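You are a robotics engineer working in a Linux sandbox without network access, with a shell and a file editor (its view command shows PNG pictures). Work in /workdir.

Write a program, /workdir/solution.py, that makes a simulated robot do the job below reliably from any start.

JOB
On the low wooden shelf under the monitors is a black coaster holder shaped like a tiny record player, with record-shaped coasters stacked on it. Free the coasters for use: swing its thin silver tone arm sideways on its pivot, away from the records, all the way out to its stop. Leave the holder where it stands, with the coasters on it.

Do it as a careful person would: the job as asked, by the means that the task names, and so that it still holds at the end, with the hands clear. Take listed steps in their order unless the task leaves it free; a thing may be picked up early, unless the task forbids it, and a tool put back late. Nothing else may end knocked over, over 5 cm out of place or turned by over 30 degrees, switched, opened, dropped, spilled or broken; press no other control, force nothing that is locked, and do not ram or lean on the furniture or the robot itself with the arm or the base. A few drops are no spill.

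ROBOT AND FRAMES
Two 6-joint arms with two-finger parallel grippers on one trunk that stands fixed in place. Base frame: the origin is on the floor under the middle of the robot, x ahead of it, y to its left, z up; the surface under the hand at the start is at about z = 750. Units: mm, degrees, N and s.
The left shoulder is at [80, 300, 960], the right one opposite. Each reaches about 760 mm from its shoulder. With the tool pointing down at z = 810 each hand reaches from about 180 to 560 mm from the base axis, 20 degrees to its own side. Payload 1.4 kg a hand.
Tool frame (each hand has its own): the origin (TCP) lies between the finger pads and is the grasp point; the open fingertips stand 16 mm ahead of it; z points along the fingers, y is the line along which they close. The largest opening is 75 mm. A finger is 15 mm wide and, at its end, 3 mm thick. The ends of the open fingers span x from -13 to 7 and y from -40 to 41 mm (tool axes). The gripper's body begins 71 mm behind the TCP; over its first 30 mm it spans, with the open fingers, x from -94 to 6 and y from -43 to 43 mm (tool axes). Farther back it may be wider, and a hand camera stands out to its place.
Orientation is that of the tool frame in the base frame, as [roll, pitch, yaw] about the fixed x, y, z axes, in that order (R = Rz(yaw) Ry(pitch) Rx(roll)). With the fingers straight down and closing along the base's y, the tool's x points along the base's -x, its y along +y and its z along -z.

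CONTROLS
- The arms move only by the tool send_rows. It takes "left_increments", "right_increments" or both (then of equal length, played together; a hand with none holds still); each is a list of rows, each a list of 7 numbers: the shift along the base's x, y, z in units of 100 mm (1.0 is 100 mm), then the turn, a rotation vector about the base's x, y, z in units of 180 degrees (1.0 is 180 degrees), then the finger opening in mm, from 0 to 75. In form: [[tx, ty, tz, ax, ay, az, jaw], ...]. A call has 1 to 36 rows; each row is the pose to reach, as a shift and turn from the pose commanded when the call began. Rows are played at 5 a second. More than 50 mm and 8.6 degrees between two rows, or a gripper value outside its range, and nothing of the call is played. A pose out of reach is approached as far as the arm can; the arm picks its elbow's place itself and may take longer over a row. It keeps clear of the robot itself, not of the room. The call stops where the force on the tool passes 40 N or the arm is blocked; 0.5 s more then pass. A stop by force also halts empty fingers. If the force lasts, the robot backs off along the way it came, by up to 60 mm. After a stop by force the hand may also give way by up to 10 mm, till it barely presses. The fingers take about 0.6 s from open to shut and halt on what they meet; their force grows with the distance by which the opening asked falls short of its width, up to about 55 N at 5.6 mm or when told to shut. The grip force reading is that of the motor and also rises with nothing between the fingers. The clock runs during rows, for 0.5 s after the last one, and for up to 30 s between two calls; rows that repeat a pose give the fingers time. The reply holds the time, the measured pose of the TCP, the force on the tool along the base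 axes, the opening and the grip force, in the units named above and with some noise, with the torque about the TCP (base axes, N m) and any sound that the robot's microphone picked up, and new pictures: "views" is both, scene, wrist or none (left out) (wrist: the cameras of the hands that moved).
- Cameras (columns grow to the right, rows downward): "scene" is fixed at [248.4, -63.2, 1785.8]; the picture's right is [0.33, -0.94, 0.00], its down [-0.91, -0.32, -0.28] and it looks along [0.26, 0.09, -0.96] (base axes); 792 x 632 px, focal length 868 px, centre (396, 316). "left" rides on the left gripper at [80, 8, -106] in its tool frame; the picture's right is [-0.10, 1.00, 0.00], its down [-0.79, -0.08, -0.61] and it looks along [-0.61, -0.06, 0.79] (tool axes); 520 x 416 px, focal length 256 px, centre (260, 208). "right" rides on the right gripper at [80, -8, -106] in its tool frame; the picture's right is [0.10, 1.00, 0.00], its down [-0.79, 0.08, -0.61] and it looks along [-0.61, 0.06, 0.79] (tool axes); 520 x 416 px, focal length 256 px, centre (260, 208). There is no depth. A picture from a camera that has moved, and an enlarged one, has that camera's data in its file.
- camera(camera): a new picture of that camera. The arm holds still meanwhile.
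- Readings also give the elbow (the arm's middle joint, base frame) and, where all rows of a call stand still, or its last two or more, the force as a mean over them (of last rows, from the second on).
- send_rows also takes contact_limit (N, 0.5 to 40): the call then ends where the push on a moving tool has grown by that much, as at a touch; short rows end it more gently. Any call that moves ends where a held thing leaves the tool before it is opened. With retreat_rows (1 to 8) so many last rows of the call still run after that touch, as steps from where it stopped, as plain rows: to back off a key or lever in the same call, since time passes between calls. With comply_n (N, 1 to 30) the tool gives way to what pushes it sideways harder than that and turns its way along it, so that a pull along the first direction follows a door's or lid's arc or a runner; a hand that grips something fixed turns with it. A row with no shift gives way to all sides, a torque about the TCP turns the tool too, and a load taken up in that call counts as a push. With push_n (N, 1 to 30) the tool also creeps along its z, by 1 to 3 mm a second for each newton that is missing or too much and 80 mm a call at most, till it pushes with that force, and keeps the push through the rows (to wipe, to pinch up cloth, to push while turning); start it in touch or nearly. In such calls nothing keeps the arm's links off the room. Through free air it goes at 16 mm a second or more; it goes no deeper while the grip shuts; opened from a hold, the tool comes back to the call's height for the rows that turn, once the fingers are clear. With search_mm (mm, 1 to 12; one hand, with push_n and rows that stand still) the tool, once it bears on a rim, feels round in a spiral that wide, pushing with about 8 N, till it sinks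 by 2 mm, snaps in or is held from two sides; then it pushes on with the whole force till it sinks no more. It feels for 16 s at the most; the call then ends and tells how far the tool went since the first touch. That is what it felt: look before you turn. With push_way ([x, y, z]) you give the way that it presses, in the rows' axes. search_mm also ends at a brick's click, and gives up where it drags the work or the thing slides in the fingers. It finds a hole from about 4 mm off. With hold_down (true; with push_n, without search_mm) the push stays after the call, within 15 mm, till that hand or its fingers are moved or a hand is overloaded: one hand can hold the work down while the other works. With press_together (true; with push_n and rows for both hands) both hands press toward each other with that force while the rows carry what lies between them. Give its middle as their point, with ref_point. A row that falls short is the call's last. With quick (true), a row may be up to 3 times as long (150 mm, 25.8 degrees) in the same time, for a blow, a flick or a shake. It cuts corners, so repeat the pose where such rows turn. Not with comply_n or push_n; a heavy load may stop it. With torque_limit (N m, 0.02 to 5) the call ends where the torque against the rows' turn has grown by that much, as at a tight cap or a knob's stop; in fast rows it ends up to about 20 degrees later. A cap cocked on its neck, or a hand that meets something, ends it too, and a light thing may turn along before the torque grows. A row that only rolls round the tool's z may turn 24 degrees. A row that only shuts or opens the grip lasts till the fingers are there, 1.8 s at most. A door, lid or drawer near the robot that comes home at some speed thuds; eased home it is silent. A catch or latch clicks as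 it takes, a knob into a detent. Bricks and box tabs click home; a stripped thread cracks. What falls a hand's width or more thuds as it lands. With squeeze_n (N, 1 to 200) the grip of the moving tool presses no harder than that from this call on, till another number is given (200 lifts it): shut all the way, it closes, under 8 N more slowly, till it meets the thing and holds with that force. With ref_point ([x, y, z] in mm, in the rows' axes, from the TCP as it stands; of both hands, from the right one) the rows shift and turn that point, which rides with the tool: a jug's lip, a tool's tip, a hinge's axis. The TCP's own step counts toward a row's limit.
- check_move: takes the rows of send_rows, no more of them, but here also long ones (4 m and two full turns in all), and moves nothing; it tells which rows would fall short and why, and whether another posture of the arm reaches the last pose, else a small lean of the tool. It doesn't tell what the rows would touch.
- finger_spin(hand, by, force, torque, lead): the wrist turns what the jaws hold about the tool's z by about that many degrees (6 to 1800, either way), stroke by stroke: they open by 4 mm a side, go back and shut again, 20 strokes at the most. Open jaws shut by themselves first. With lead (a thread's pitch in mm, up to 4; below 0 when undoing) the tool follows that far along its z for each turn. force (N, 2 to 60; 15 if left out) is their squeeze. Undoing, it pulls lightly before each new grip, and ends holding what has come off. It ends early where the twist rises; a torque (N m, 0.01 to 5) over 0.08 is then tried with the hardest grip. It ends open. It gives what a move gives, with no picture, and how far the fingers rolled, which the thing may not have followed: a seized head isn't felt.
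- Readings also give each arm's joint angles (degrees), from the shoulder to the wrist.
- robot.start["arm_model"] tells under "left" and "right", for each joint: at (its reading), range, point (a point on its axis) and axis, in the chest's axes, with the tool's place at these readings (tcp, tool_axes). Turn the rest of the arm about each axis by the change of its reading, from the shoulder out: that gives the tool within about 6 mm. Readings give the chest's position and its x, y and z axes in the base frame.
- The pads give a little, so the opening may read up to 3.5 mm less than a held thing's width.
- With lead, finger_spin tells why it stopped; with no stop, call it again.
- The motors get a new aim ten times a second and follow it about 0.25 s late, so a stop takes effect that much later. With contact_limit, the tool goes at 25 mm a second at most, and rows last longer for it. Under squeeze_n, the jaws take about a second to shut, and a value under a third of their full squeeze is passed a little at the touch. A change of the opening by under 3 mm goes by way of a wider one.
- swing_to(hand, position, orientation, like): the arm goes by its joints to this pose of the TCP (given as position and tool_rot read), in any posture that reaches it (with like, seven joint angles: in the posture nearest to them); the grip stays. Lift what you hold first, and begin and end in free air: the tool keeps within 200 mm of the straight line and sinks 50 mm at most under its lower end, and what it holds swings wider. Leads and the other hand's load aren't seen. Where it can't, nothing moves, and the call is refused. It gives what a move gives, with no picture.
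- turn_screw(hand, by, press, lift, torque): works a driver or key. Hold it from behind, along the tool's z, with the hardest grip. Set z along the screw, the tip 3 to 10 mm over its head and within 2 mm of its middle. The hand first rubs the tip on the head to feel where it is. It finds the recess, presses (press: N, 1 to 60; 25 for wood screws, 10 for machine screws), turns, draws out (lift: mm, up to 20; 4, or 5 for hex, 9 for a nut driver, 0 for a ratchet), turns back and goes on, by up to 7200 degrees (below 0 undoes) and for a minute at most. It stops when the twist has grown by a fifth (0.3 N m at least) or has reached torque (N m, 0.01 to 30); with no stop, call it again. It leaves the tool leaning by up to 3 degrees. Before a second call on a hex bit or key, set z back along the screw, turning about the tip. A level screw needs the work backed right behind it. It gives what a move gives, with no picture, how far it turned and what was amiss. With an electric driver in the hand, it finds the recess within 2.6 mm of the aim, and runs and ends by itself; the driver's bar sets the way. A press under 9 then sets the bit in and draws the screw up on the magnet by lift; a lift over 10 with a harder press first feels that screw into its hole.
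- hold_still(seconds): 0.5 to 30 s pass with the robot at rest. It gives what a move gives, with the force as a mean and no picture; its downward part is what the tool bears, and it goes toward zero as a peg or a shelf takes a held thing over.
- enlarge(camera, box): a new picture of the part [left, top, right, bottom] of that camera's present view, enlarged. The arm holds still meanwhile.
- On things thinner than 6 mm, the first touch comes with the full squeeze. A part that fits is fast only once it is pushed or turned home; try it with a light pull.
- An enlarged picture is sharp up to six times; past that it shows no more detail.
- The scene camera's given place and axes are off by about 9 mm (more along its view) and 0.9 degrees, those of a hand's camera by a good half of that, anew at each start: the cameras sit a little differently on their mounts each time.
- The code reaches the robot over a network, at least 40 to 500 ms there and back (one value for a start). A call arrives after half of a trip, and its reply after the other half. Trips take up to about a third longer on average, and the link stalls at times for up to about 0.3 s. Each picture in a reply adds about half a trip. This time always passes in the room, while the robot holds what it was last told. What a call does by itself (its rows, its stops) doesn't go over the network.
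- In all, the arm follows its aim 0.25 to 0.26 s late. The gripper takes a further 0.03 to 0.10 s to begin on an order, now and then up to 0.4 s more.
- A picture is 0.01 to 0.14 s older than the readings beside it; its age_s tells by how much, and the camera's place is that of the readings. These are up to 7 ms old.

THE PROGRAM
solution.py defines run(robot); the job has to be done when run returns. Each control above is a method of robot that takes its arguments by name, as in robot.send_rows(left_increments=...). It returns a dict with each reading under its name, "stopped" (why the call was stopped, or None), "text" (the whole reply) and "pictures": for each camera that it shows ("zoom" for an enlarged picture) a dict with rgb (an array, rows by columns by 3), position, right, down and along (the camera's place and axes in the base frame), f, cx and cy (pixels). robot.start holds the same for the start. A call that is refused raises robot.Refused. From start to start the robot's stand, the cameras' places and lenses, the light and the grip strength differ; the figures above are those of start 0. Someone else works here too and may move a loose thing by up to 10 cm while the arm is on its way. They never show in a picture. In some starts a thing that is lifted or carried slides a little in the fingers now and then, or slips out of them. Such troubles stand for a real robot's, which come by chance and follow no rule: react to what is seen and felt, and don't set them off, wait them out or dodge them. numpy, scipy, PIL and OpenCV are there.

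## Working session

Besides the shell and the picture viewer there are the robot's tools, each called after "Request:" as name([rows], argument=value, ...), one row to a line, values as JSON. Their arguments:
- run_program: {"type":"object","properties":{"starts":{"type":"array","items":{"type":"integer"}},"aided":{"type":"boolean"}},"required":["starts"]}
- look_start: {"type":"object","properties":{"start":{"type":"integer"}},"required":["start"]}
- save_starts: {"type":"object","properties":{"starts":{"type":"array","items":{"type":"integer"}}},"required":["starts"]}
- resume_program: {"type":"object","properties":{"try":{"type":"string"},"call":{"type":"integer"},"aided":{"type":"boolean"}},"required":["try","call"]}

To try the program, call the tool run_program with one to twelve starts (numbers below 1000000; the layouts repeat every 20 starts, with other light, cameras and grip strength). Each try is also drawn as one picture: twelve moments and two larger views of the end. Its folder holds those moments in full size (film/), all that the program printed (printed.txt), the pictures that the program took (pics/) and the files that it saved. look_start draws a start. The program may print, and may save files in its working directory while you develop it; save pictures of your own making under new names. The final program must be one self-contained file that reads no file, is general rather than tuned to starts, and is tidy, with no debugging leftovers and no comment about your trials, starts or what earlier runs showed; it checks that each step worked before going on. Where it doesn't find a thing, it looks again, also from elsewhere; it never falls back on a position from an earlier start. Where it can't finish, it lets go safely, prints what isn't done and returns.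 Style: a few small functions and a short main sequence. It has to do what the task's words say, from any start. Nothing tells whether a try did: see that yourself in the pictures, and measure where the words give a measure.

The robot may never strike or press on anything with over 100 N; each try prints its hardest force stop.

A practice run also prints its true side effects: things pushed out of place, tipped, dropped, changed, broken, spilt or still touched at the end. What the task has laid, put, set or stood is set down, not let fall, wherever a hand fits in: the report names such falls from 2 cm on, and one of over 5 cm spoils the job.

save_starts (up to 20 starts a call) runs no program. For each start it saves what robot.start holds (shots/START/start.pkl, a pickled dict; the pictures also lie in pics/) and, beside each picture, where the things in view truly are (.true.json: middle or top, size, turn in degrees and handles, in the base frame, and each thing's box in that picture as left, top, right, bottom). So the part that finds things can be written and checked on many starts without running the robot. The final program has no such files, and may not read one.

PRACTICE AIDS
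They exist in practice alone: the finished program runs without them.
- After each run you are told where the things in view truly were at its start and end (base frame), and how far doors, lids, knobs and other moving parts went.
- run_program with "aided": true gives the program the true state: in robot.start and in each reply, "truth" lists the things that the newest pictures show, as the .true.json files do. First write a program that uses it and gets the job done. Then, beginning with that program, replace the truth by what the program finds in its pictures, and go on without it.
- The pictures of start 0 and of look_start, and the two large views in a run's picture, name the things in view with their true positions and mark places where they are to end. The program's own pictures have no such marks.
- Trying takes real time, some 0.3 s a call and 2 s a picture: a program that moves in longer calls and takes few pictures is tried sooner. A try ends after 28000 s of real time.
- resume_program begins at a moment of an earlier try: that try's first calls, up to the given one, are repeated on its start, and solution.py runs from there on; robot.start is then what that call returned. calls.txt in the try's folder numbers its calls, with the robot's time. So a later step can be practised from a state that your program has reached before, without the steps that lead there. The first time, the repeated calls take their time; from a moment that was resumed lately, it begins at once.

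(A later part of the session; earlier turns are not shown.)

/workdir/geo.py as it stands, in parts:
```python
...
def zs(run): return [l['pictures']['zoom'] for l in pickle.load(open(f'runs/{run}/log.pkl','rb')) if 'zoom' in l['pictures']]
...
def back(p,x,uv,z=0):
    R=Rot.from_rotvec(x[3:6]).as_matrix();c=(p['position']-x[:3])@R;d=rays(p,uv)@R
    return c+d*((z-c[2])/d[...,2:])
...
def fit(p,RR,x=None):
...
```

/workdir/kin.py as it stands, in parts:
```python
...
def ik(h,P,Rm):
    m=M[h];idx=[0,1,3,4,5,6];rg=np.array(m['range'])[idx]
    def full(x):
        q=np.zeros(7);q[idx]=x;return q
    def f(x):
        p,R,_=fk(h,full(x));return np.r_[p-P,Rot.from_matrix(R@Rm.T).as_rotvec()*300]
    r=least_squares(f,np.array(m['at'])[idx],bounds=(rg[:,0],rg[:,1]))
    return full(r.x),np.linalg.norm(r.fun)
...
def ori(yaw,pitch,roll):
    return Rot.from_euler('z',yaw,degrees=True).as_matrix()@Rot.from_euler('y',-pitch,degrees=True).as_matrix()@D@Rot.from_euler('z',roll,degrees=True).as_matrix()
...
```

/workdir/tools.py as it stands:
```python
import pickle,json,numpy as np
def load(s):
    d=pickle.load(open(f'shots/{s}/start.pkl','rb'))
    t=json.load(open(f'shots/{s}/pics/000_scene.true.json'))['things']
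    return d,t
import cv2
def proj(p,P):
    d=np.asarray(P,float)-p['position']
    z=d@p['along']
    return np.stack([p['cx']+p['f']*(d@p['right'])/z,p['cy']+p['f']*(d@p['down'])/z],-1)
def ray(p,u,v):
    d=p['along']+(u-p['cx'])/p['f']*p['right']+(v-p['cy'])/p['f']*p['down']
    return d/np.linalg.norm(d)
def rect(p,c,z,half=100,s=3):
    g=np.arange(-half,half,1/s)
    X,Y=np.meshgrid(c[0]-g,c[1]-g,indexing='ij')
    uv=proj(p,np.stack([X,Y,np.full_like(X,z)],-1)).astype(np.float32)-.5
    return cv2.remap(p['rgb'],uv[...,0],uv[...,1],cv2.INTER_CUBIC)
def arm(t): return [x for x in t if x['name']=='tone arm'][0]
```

View /workdir/m.png

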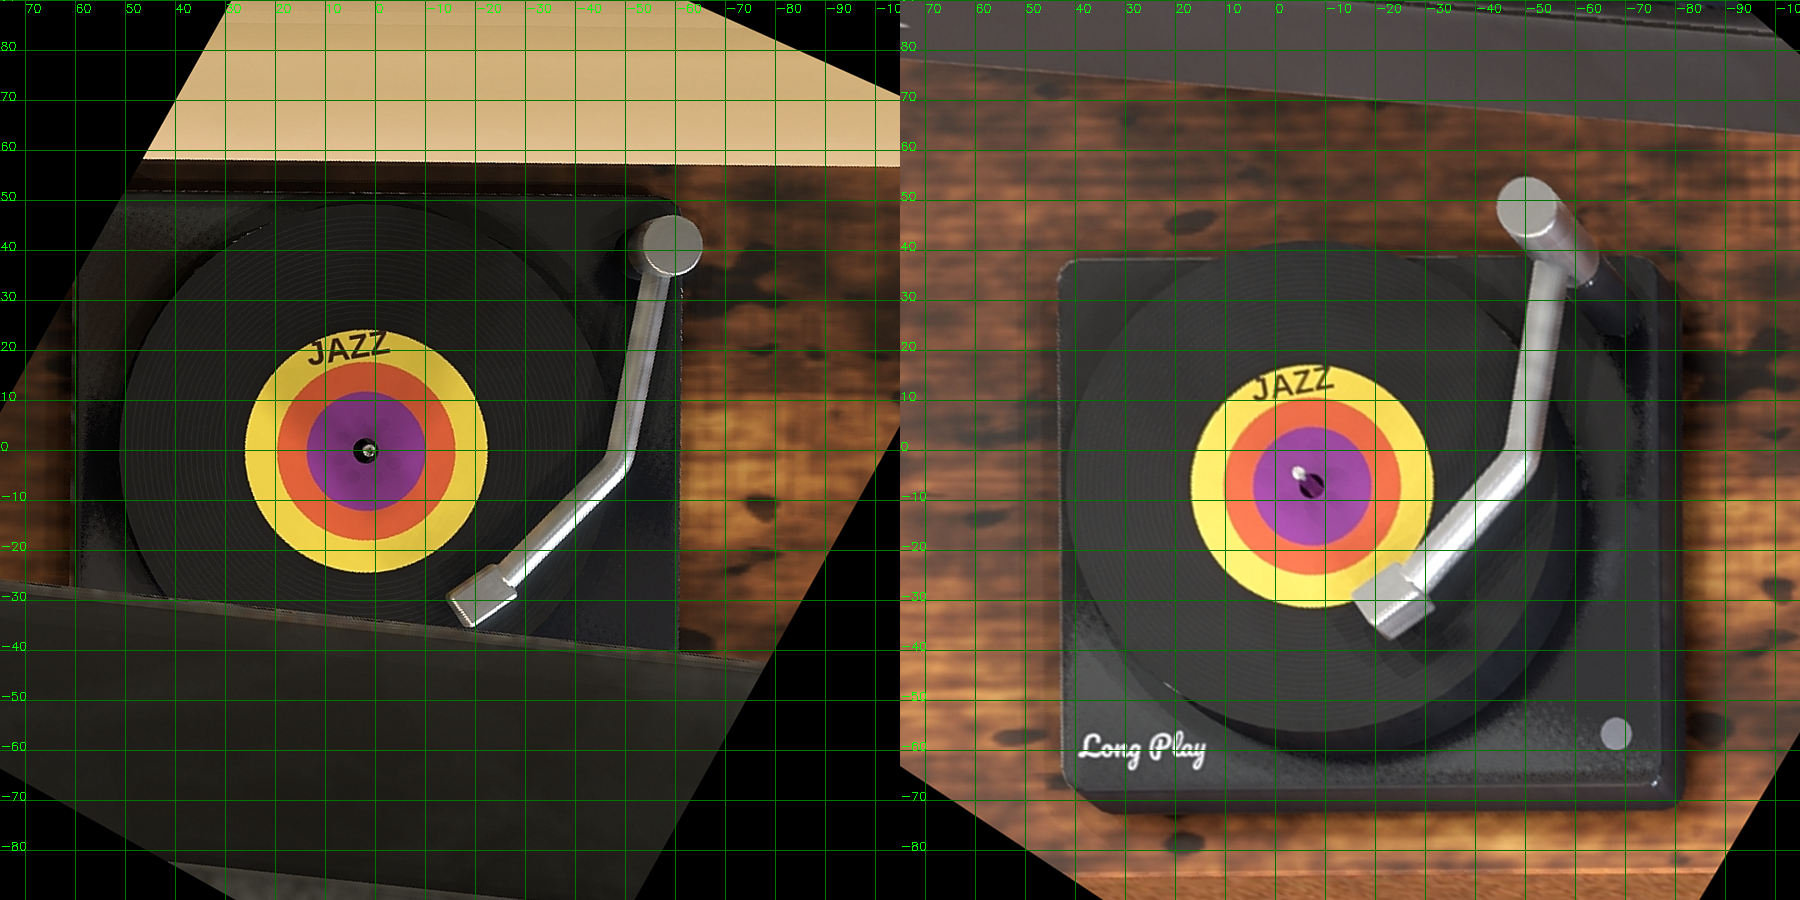

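```bash
cd /workdir; cat > percep.py <<'E'
import cv2
import numpy as np
from scipy.ndimage import gaussian_filter1d, map_coordinates
from scipy.optimize import least_squares
from scipy.spatial.transform import Rotation

# The holder's own frame (mm): origin in the middle of the top record, z up, x toward its back.
# A holder state is [position (3), rotation vector (3, degrees), tone arm angle] in the base frame.
RINGS = ((12.1, (1, 0, -1)), (18.05, (0, 1, 0)), (24.6, (0, -1, 0)))  # radius, colour mix that rises there
PIVOT = np.array([41.0, -57.0, 0.0])
RODS = (((0, 0, 8), (0, 0, 17), 6.0),  # ends from the pivot, and radius: cap, inner rod, outer rod, head
        ((-10, 2, 11), (-39, 7.3, 10.5), 2.75),
        ((-46, 11, 10), (-64, 28, 9.5), 2.75),
        ((-68, 32, 9), (-72, 37.5, 9), 4.0))
SILVER = (-0.4, 0, 1)  # colour mix in which silver stands out from wood and from black
UP = np.array([0.0, 0.0, 1.0])


def unit(v):
    return v / np.linalg.norm(v, axis=-1, keepdims=True)


def turn(degrees):
    return Rotation.from_rotvec(degrees, degrees=True).as_matrix()


def to_base(holder, points):
    return points @ turn(holder[3:6]).T + holder[:3]


def to_holder(holder, points):
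    return (points - holder[:3]) @ turn(holder[3:6])


def swung(points, angle):
    """Points given from the pivot of the resting tone arm, in the holder's frame once it is swung."""
    return points @ turn(angle * UP).T + PIVOT


def project(pic, points):
    x, y, z = ((points - pic["position"]) @ pic[axis] for axis in ("right", "down", "along"))
    return np.stack([pic["cx"] + pic["f"] * x / z, pic["cy"] + pic["f"] * y / z], -1)


def ray(pic, u, v):
    return pic["along"] + ((u - pic["cx"]) * pic["right"] + (v - pic["cy"]) * pic["down"]) / pic["f"]


def sample(image, pixels):
    return map_coordinates(image, [pixels[..., 1] - 0.5, pixels[..., 0] - 0.5], order=1, cval=np.nan)


def find_label(pic):
    """Rough middle of the record's label: a purple patch ringed by orange, then yellow. None if unseen."""
    hue, sat, val = cv2.split(cv2.cvtColor(pic["rgb"], cv2.COLOR_RGB2HSV))
    vivid = (sat > 80) & (val > 45)
    purple = vivid & (hue > 128) & (hue < 168)
    orange = vivid & ((hue < 17) | (hue > 174))
    yellow = vivid & (hue > 18) & (hue < 40)
    count, patches, stats, middles = cv2.connectedComponentsWithStats(purple.astype(np.uint8))
    angles = np.linspace(0, 2 * np.pi, 48, endpoint=False)
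    circle = np.stack([np.cos(angles), np.sin(angles)], -1)
    best, found = 0.35, None
    for k in np.flatnonzero(stats[1:, cv2.CC_STAT_AREA] > 25) + 1:
        spread, axes = np.linalg.eigh(np.cov(np.nonzero(patches == k)[::-1]))
        radii = 2 * np.sqrt(np.maximum(spread, 0.1))
        rim, middle = circle * radii @ axes.T, middles[k] + 0.5
        score = np.nansum(sample(orange * 1.0, middle + 1.25 * rim) * sample(yellow * 1.0, middle + 1.75 * rim)) / 48
        if score > best:
            best, found = score, pic["position"] + ray(pic, *middle) * pic["f"] * RINGS[0][0] / radii[1]
    return found


def outline(holder):
    """The model's lines as (points, directions, colour mix, half width), in the base frame."""
    angles = np.linspace(0, 2 * np.pi, 72, endpoint=False)
    spokes = np.stack([np.cos(angles), np.sin(angles), 0 * angles], -1)
    lines = [(radius * spokes, np.cross(UP, spokes), mix, 0) for radius, mix in RINGS]
    for start, end, radius in RODS:
        start, end = swung(np.array([start, end]), holder[6])
        points = np.linspace(start, end, 12)
        lines.append((points, np.tile(unit(end - start), (12, 1)), SILVER, radius))
    return [(to_base(holder, p), d @ turn(holder[3:6]).T, mix, half) for p, d, mix, half in lines]


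def match_line(pic, line, span):
    """Where the picture shows each point of a line, within span mm: pixels, normals and strengths."""
    points, directions, mix, half = line
    across = unit(np.cross(directions, pic["position"] - points if half else UP))
    step = 0.15
    shifts = np.arange(-span - half, span + half, step)
    pixels = project(pic, points[:, None] + shifts[:, None] * across[:, None])
    slope = gaussian_filter1d(sample(pic["rgb"] @ np.array(mix, float), pixels), 0.45 / step, order=1, axis=1) / step
    slope = np.nan_to_num(slope)
    if half:
        n = round(half / step)
        slope = np.sqrt(np.maximum(slope[:, :-2 * n], 0) * np.maximum(-slope[:, 2 * n:], 0))
        pixels = pixels[:, n:-n]
    along = unit(project(pic, points + directions) - project(pic, points))
    return pixels[np.arange(len(points)), slope.argmax(1)], along[:, ::-1] * (1, -1), slope.max(1)


def refine(pic, guess, parts=slice(None), slack=(20, 20, 20, 2, 2, 3, 10)):
    """Fit the model's lines to the picture. Returns the state and how many points of each line fit."""
    holder = np.array(guess, float)
    for span in (6, 4, 2, 1.5):
        seen, normals, strength = map(np.concatenate, zip(*(match_line(pic, l, span) for l in outline(holder)[parts])))
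        good = strength > 0.1 * np.percentile(strength, 90)

        def misses(state):
            points = np.concatenate([line[0] for line in outline(state)[parts]])
            return np.where(good, np.sum((project(pic, points) - seen) * normals, 1), 0)

        holder = least_squares(lambda s: np.r_[misses(s), (s - guess) / slack], holder,
                               loss="cauchy", f_scale=span / 3, xtol=1e-6, ftol=1e-4).x
    fits = good & (np.abs(misses(holder)) < 1.0)
    return holder, fits[:216].sum(), fits[216:].sum()


def find_tone_arm(pic, holder):
    """The holder's turn and the tone arm's angle that put the model's rods on bright silver."""
    image = cv2.GaussianBlur(pic["rgb"] @ np.array(SILVER), None, 1.0)
    best, found = -np.inf, None
    for yaw in np.arange(-44, 45, 2.0):
        tilt = (Rotation.from_rotvec(holder[3:6], degrees=True) * Rotation.from_euler("z", yaw, degrees=True))
        for angle in np.arange(-3, 80, 3.0):
            state, score = np.r_[holder[:3], tilt.as_rotvec(degrees=True), angle], 0
            for points, directions, _, half in outline(state)[3:]:
                across = unit(np.cross(directions, pic["position"] - points)) * (half + 2.5)
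                left, mid, right = sample(image, project(pic, np.array([points - across, points, points + across])))
                score += np.nansum(np.clip(mid - np.maximum(left, right), -10, 25))
            if score > best:
                best, found = score, state
    return found
E
cat > cal.py <<'E'
import pickle,time,sys
import percep as P
from percep import *
from geo import zs
np.set_printoptions(precision=2,suppress=True,linewidth=200)
def draw(pic,h,s=2):
    im=cv2.resize(pic['rgb'],None,fx=s,fy=s,interpolation=cv2.INTER_CUBIC)
    for l in outline(h):
        for u,v in project(pic,l[0])*s:
            if abs(u)<1e4 and abs(v)<1e4: cv2.circle(im,(int(u),int(v)),1,(0,255,0),-1)
    return im
def full(p):
    c=find_label(p)
    if c is None: return None
    h,a,b=refine(p,np.r_[c,0,0,0,0],slice(3))
    h=find_tone_arm(p,h)
    return refine(p,h)
if __name__=='__main__':
    pics=zs('002_start0')+[zs('003_start6')[i] for i in(0,2,3,4,5)]+[zs('003_start8')[i] for i in(0,2,3)]
    H=[]
    for p in pics:
        t=time.time();r=full(p);H.append(r[0]);print(r,round(time.time()-t,2))
    cv2.imwrite('m.png',np.vstack([np.hstack([cv2.resize(draw(p,h),(650,520)) for p,h in zip(pics[i:i+3],H[i:i+3])]) for i in(0,3,6)])[...,::-1])
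    pickle.dump((pics,H),open('cal.pkl','wb'))
E
python3 cal.py
```

```text
(array([699.57,  96.37, 892.97,   1.13,  -0.72,  -1.24,  -0.02]), np.int64(149), np.int64(32)) 0.84
(array([688.65,  93.08, 895.73,  -0.58,  -0.26,  -0.48,   0.02]), np.int64(214), np.int64(44)) 0.87
(array([699.38,  87.97, 892.29,  -1.5 ,   0.68,   0.88,   0.14]), np.int64(215), np.int64(37)) 0.81
(array([698.86,  88.26, 892.3 ,  -1.61,   0.69,   0.95,   0.24]), np.int64(215), np.int64(31)) 0.83
(array([700.58,  88.9 , 892.07,  -2.11,   0.65,   0.67,   0.31]), np.int64(200), np.int64(31)) 0.84
(array([700.95,  90.91, 892.04,  -1.8 ,   0.23,   1.36,  -0.13]), np.int64(215), np.int64(34)) 0.86
(array([684.18,  49.56, 881.18,   0.32,   0.42,   0.11,   0.66]), np.int64(208), np.int64(44)) 0.9
(array([689.94,  44.6 , 918.03,  -1.76,  -4.2 ,  -0.58,  -0.16]), np.int64(215), np.int64(27)) 0.92
(array([687.58,  41.79, 914.41,  -1.99,  -4.13,  -0.84,  -0.05]), np.int64(214), np.int64(21)) 0.84
```

View /workdir/m.png

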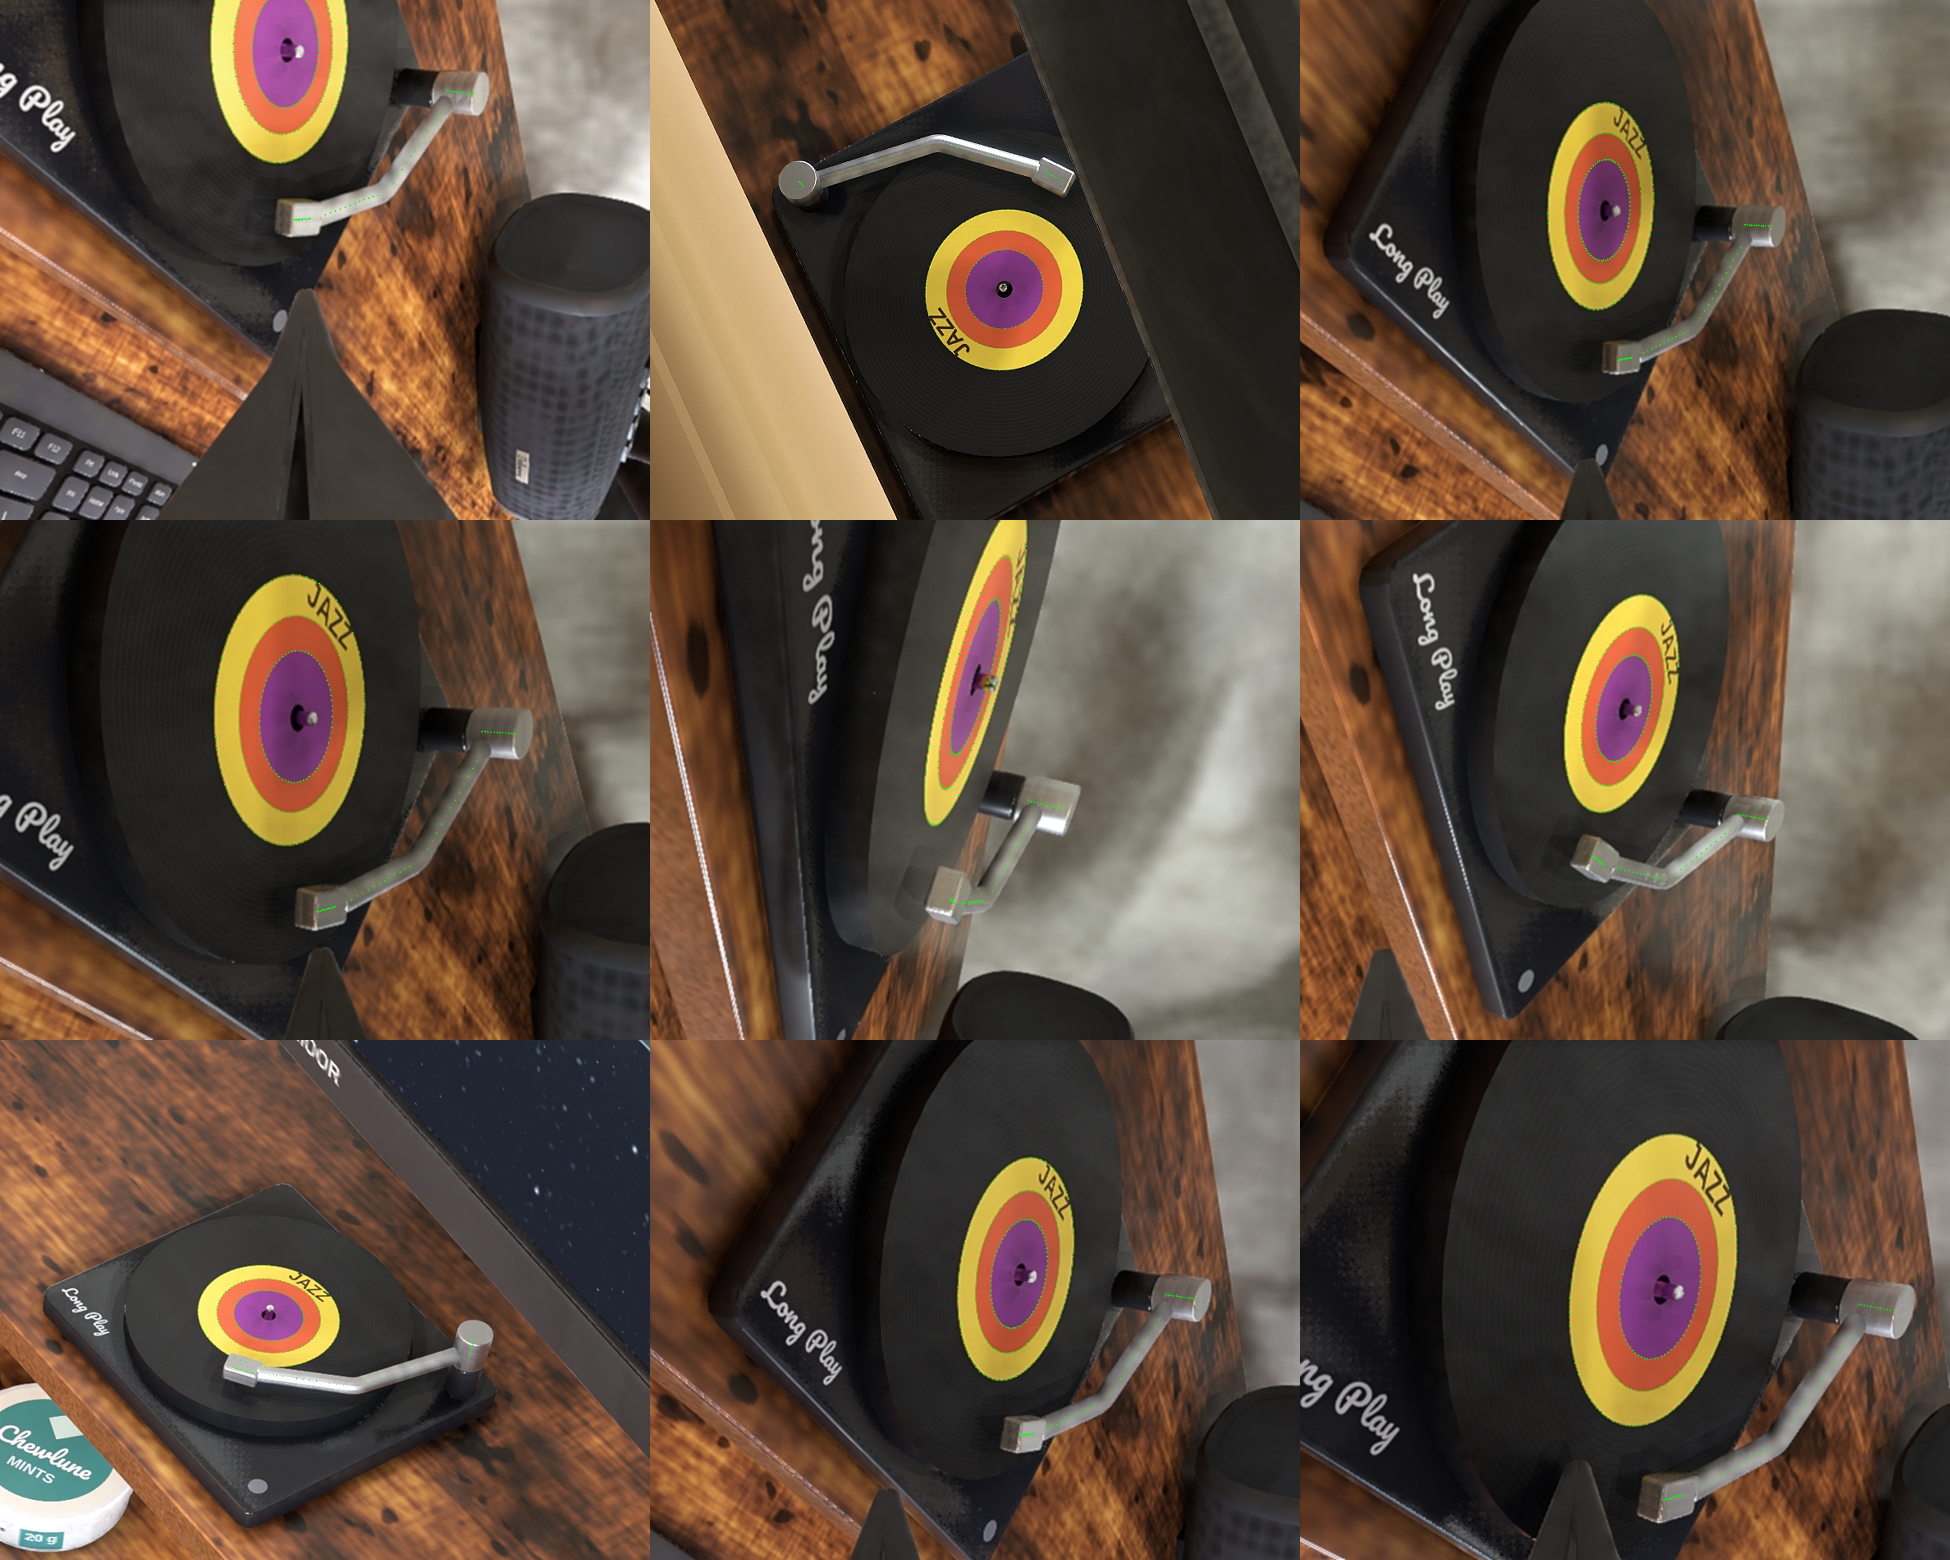

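```bash
cd /workdir; python3 - <<'E'
from cal import *
from tools import load,arm
for s in range(20):
    d,t=load(s);p=d['pictures']['scene'];tr=np.array(arm(t)['pivot'])+[-41,57,-5.8]
    c=find_label(p)
    if c is None: print(s,None);continue
    h,a,b=refine(p,np.r_[c,0,0,0,0],slice(3),(300,300,300,1,1,1,1))
    print(s,c-tr,h[:3]-tr,a,[find_label(d['pictures'][k]) for k in('left','right')])
for s in (6,8):
    L=pickle.load(open(f'runs/004_start{s}/log.pkl','rb'));h=None
    for d,st in L[:44]:
        if 'left' in st['pictures']:
            p=st['pictures']['left'];r=full(p) if h is None else refine(p,h);h=r[0];print(d,h,r[1:])
E
python3 - <<'E'
from kin import *
np.set_printoptions(precision=0,suppress=True,linewidth=200)
for pitch,roll,dy in((55,90,-18),(55,100,-18),(60,100,-18),(60,100,-10),(63,100,-14)):
  for L in([697,94,891],[697,44,891],[647,44,891]):
    o=[]
    for t in([-105,65,50],[-22,-5,7],[-8,-108,7],[12,-118,0]):
        T=np.array(L)+t;yaw=np.degrees(np.arctan2(T[1]-300,T[0]-60))+dy;R=ori(yaw,pitch,roll);q,e=ik('left',T-R@[1,0,16],R);o.append(f'{yaw:.0f} {q[[0,1,3,4,5,6]]} {e:.0f}')
    print(pitch,roll,dy,*o,sep=' | ')
E
```

```text
0 [  7.24  17.58 -20.88] [-5.81 12.61  5.61] 216 [None, None]
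1 [  0.29   2.38 -23.91] [-16.53 -23.29   4.4 ] 214 [array([599.75,  53.9 , 868.35]), None]
2 [ -3.79 -10.34  27.11] [-3.61 -0.26 -4.74] 159 [None, None]
3 [ 34.26  43.79 -45.93] [ 18.65  19.52 -20.03] 215 [None, None]
4 [ 49.07   6.84 -85.36] [ 7.53 -1.73 -2.73] 216 [None, None]
5 [ 27.54   7.68 -28.54] [10.12  2.35  5.93] 216 [None, None]
6 [-8.42 -0.83  4.87] [-8.39 -0.53  6.61] 215 [None, None]
7 [  9.51  -1.43 -17.85] [  9.34  -2.03 -15.82] 216 [array([644.86,  61.56, 895.23]), None]
8 [  2.09  20.99 -31.1 ] [-11.57   6.9  -11.84] 211 [None, None]
9 [ -9.49 -18.68 -14.32] [ -9.59 -17.81  -9.12] 216 [None, None]
10 [ 0.03 10.09 -4.3 ] [-0.96  5.2  10.94] 199 [None, None]
11 [  2.06   0.73 -46.18] [ -5.91  -1.79 -29.08] 216 [None, None]
12 [ -10.81   36.78 -150.32] [ -11.64   21.07 -104.14] 186 [None, None]
13 [ -5.    -1.99 -31.07] [ -5.22   0.78 -10.29] 216 [None, None]
14 [-12.74  30.95 -56.95] [-14.27  15.7  -10.62] 216 [None, None]
15 [33.33  4.56  2.25] [32.59  1.46 13.77] 179 [array([713.4 ,  55.17, 877.9 ]), None]
16 [ 10.15  -8.38 -68.71] [ -8.25  -8.07 -27.87] 216 [None, None]
17 [ -5.36 -25.57 -12.47] [ -8.49 -21.62  -6.02] 216 [array([696.26,  44.4 , 893.63]), None]
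18 [ -8.15  25.19 -33.06] [-20.08   9.8  -11.21] 216 [None, None]
19 [ 16.49 -15.29  21.6 ] [17.13 -9.18  3.84] 216 [array([717.13,  37.94, 890.08]), None]
[-0. -0. -3.] [699.56  89.03 891.44  -1.61   0.72   1.15   0.07] (np.int64(216), np.int64(43))
[-0. -0. -3.] [699.34  89.02 891.31  -1.76   0.65   1.09   0.08] (np.int64(216), np.int64(44))
[0. 0. 3.] [699.89  89.95 892.01  -1.68   0.66   0.91  -0.09] (np.int64(216), np.int64(45))
[0. 0. 3.] [700.17  90.51 891.83  -1.67   0.64   1.02  -0.03] (np.int64(216), np.int64(44))
[0. 0. 3.] [699.57  89.48 892.62  -1.6    0.65   1.03  -0.07] (np.int64(216), np.int64(44))
[0. 0. 3.] [699.51  89.39 892.38  -1.71   0.59   0.95  -0.08] (np.int64(216), np.int64(45))
[-0. -0. -3.] [699.51  89.4  892.12  -1.65   0.63   0.98  -0.03] (np.int64(216), np.int64(45))
[-0. -0. -3.] [699.47  89.86 891.66  -1.57   0.79   1.08   0.01] (np.int64(216), np.int64(41))
[-0. -3. -0.] [699.11  87.76 891.33  -1.64   0.66   0.92  -0.03] (np.int64(216), np.int64(44))
[-0. -3. -0.] [698.98  87.76 890.98  -1.77   0.65   1.23  -0.  ] (np.int64(212), np.int64(40))
[0. 3. 0.] [699.8   90.29 891.12  -1.78   0.62   1.01  -0.06] (np.int64(211), np.int64(45))
[0. 3. 0.] [700.36  90.77 891.87  -1.64   0.55   1.05   0.02] (np.int64(216), np.int64(46))
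[0. 3. 0.] [700.13  91.36 892.5   -1.58   0.66   1.16  -0.09] (np.int64(216), np.int64(45))
[0. 3. 0.] [700.38  91.24 892.37  -1.71   0.65   1.2    0.06] (np.int64(216), np.int64(45))
[-0. -3. -0.] [699.44  88.12 892.45  -1.58   0.67   0.86   0.04] (np.int64(216), np.int64(44))
[-0. -3. -0.] [699.33  88.14 891.83  -1.68   0.65   0.9   -0.02] (np.int64(216), np.int64(43))
[-3. -0. -0.] [699.32  87.97 891.84  -1.7    0.6    0.9    0.02] (np.int64(216), np.int64(45))
[-0. -0. -3.] [689.03  40.84 918.42  -1.96  -3.95  -0.64  -0.01] (np.int64(216), np.int64(44))
[-0. -0. -3.] [688.72  41.18 918.32  -2.02  -4.05  -0.79   0.  ] (np.int64(216), np.int64(45))
[0. 0. 3.] [688.56  41.23 918.75  -1.97  -3.93  -0.8   -0.11] (np.int64(216), np.int64(45))
[0. 0. 3.] [688.77  41.09 919.6   -1.98  -4.04  -0.73  -0.05] (np.int64(216), np.int64(45))
[0. 0. 3.] [689.01  41.7  919.92  -1.93  -3.99  -0.81  -0.09] (np.int64(216), np.int64(44))
[0. 0. 3.] [689.8   40.89 920.25  -1.92  -3.98  -0.74  -0.09] (np.int64(216), np.int64(44))
[-0. -0. -3.] [689.8   40.81 919.63  -1.91  -4.08  -0.81  -0.07] (np.int64(216), np.int64(45))
[-0. -0. -3.] [689.67  41.08 919.07  -1.95  -3.96  -0.75  -0.06] (np.int64(216), np.int64(45))
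[-0. -3. -0.] [689.32  40.35 918.62  -1.98  -3.98  -0.84   0.08] (np.int64(216), np.int64(45))
[-0. -3. -0.] [689.12  40.08 918.11  -1.99  -3.82  -0.67  -0.09] (np.int64(216), np.int64(43))
[0. 3. 0.] [690.39  42.8  918.09  -2.    -3.85  -0.53  -0.08] (np.int64(216), np.int64(44))
[0. 3. 0.] [690.24  43.33 919.42  -2.09  -4.01  -0.65  -0.04] (np.int64(216), np.int64(43))
[0. 3. 0.] [690.46  43.27 919.86  -2.01  -4.02  -0.67  -0.05] (np.int64(215), np.int64(45))
[0. 3. 0.] [690.4   43.34 919.85  -2.01  -4.23  -0.59   0.07] (np.int64(216), np.int64(44))
[-0. -3. -0.] [688.91  40.58 919.56  -1.9   -4.09  -0.79  -0.01] (np.int64(216), np.int64(44))
[-0. -3. -0.] [689.    40.46 919.04  -2.01  -4.04  -0.7   -0.06] (np.int64(216), np.int64(45))
[-3. -0. -0.] [688.85  40.34 919.95  -1.98  -4.05  -0.7   -0.05] (np.int64(216), np.int64(45))
55 | 90 | -18 | -33 [  14.   20.  111.   -5.   75. -101.] 0 | -37 [  19.   44.   83.   -1.   75. -101.] 0 | -45 [  26.   57.   60.   10.   75. -101.] 0 | -45 [  26.   65.   46.   16.   75. -101.] 0
55 | 90 | -18 | -38 [  19.   23.  107.   -4.   75. -101.] 0 | -41 [  23.   48.   76.    2.   75. -101.] 0 | -48 [  30.   65.   44.   17.   75. -101.] 0 | -48 [  30.   81.   14.   31.   75. -101.] 3
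55 | 90 | -18 | -40 [  21.   14.  120.   -7.   75. -101.] 0 | -43 [  24.   39.   93.   -6.   75. -101.] 0 | -50 [  32.   52.   69.    5.   75. -101.] 0 | -50 [  32.   59.   58.    9.   75. -101.] 0
55 | 100 | -18 | -33 [  14.   20.  113.   -7.   75. -111.] 0 | -37 [  18.   44.   85.   -3.   75. -111.] 0 | -45 [  26.   56.   62.    8.   75. -111.] 0 | -45 [  26.   64.   49.   13.   75. -111.] 0
55 | 100 | -18 | -38 [  19.   23.  109.   -6.   75. -111.] 0 | -41 [  22.   48.   78.    0.   75. -111.] 0 | -48 [  30.   64.   48.   15.   75. -111.] 0 | -48 [  29.   78.   22.   26.   75. -111.] 0
55 | 100 | -18 | -40 [  21.   14.  121.   -9.   75. -111.] 0 | -43 [  24.   39.   95.   -7.   75. -111.] 0 | -50 [  32.   52.   72.    3.   75. -111.] 0 | -50 [  31.   58.   61.    7.   75. -111.] 0
60 | 100 | -18 | -33 [  14.   20.  118.  -17.   73. -110.] 0 | -37 [  18.   44.   91.  -13.   74. -110.] 0 | -45 [  26.   55.   69.   -3.   74. -110.] 0 | -45 [  26.   62.   58.    1.   74. -110.] 0
60 | 100 | -18 | -38 [  19.   23.  114.  -16.   74. -110.] 0 | -41 [  22.   47.   84.  -10.   74. -110.] 0 | -48 [  29.   62.   57.    3.   74. -110.] 0 | -48 [  29.   70.   41.   10.   74. -110.] 0
60 | 100 | -18 | -40 [  20.   15.  126.  -19.   73. -110.] 0 | -43 [  24.   39.  100.  -17.   74. -110.] 0 | -50 [  31.   51.   78.   -7.   74. -110.] 0 | -50 [  31.   57.   68.   -4.   74. -110.] 0
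60 | 100 | -10 | -25 [  17.   21.  118.  -18.   83. -104.] 0 | -29 [  21.   44.   91.  -15.   83. -104.] 0 | -37 [  28.   55.   70.   -5.   83. -104.] 0 | -37 [  28.   62.   58.   -0.   83. -104.] 0
60 | 100 | -10 | -30 [  22.   23.  114.  -17.   83. -104.] 0 | -33 [  25.   48.   84.  -12.   83. -104.] 0 | -40 [  32.   62.   57.    1.   83. -104.] 0 | -40 [  31.   70.   42.    8.   83. -104.] 0
60 | 100 | -10 | -32 [  24.   15.  126.  -21.   84. -104.] 0 | -35 [  27.   39.  100.  -19.   83. -104.] 0 | -42 [  34.   51.   78.   -9.   83. -104.] 0 | -42 [  34.   57.   68.   -5.   83. -104.] 0
63 | 100 | -14 | -29 [  15.   21.  121.  -24.   78. -106.] 0 | -33 [  19.   44.   94.  -20.   78. -106.] 0 | -41 [  27.   55.   73.  -10.   78. -106.] 0 | -41 [  27.   61.   63.   -6.   78. -106.] 0
63 | 100 | -14 | -34 [  20.   24.  117.  -23.   78. -106.] 0 | -37 [  23.   48.   87.  -17.   78. -106.] 0 | -44 [  30.   61.   62.   -5.   78. -106.] 0 | -44 [  30.   69.   48.    1.   78. -106.] 0
63 | 100 | -14 | -36 [  22.   15.  129.  -27.   78. -106.] 0 | -39 [  25.   39.  103.  -24.   78. -106.] 0 | -46 [  32.   51.   81.  -14.   78. -106.] 0 | -46 [  32.   56.   72.  -11.   78. -106.] 0
```

```bash
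cd /workdir; python3 - <<'E'
s=open('common.txt').read()+'''
def run(robot):
    out=[];box=[140,120,380,312]
    out.append(robot.enlarge(camera='left',box=box))
    for k in range(3):
        st=robot.send_rows(left_increments=[[-.08,-.06,.12,0,0,0,75],[-.16,-.12,.24,0,0,0,75]],views='wrist')
        out.append(st)
        out.append(robot.enlarge(camera='left',box=box))
    st=robot.send_rows(left_increments=[[0,0,0,0,0,0,0]]*4,views='none')
    out.append(robot.enlarge(camera='left',box=box))
    sc=robot.start['pictures']['scene']
    pickle.dump((robot.start,out),open('log.pkl','wb'))
'''
open('solution.py','w').write(s)
E
```

```text
(no output)
```

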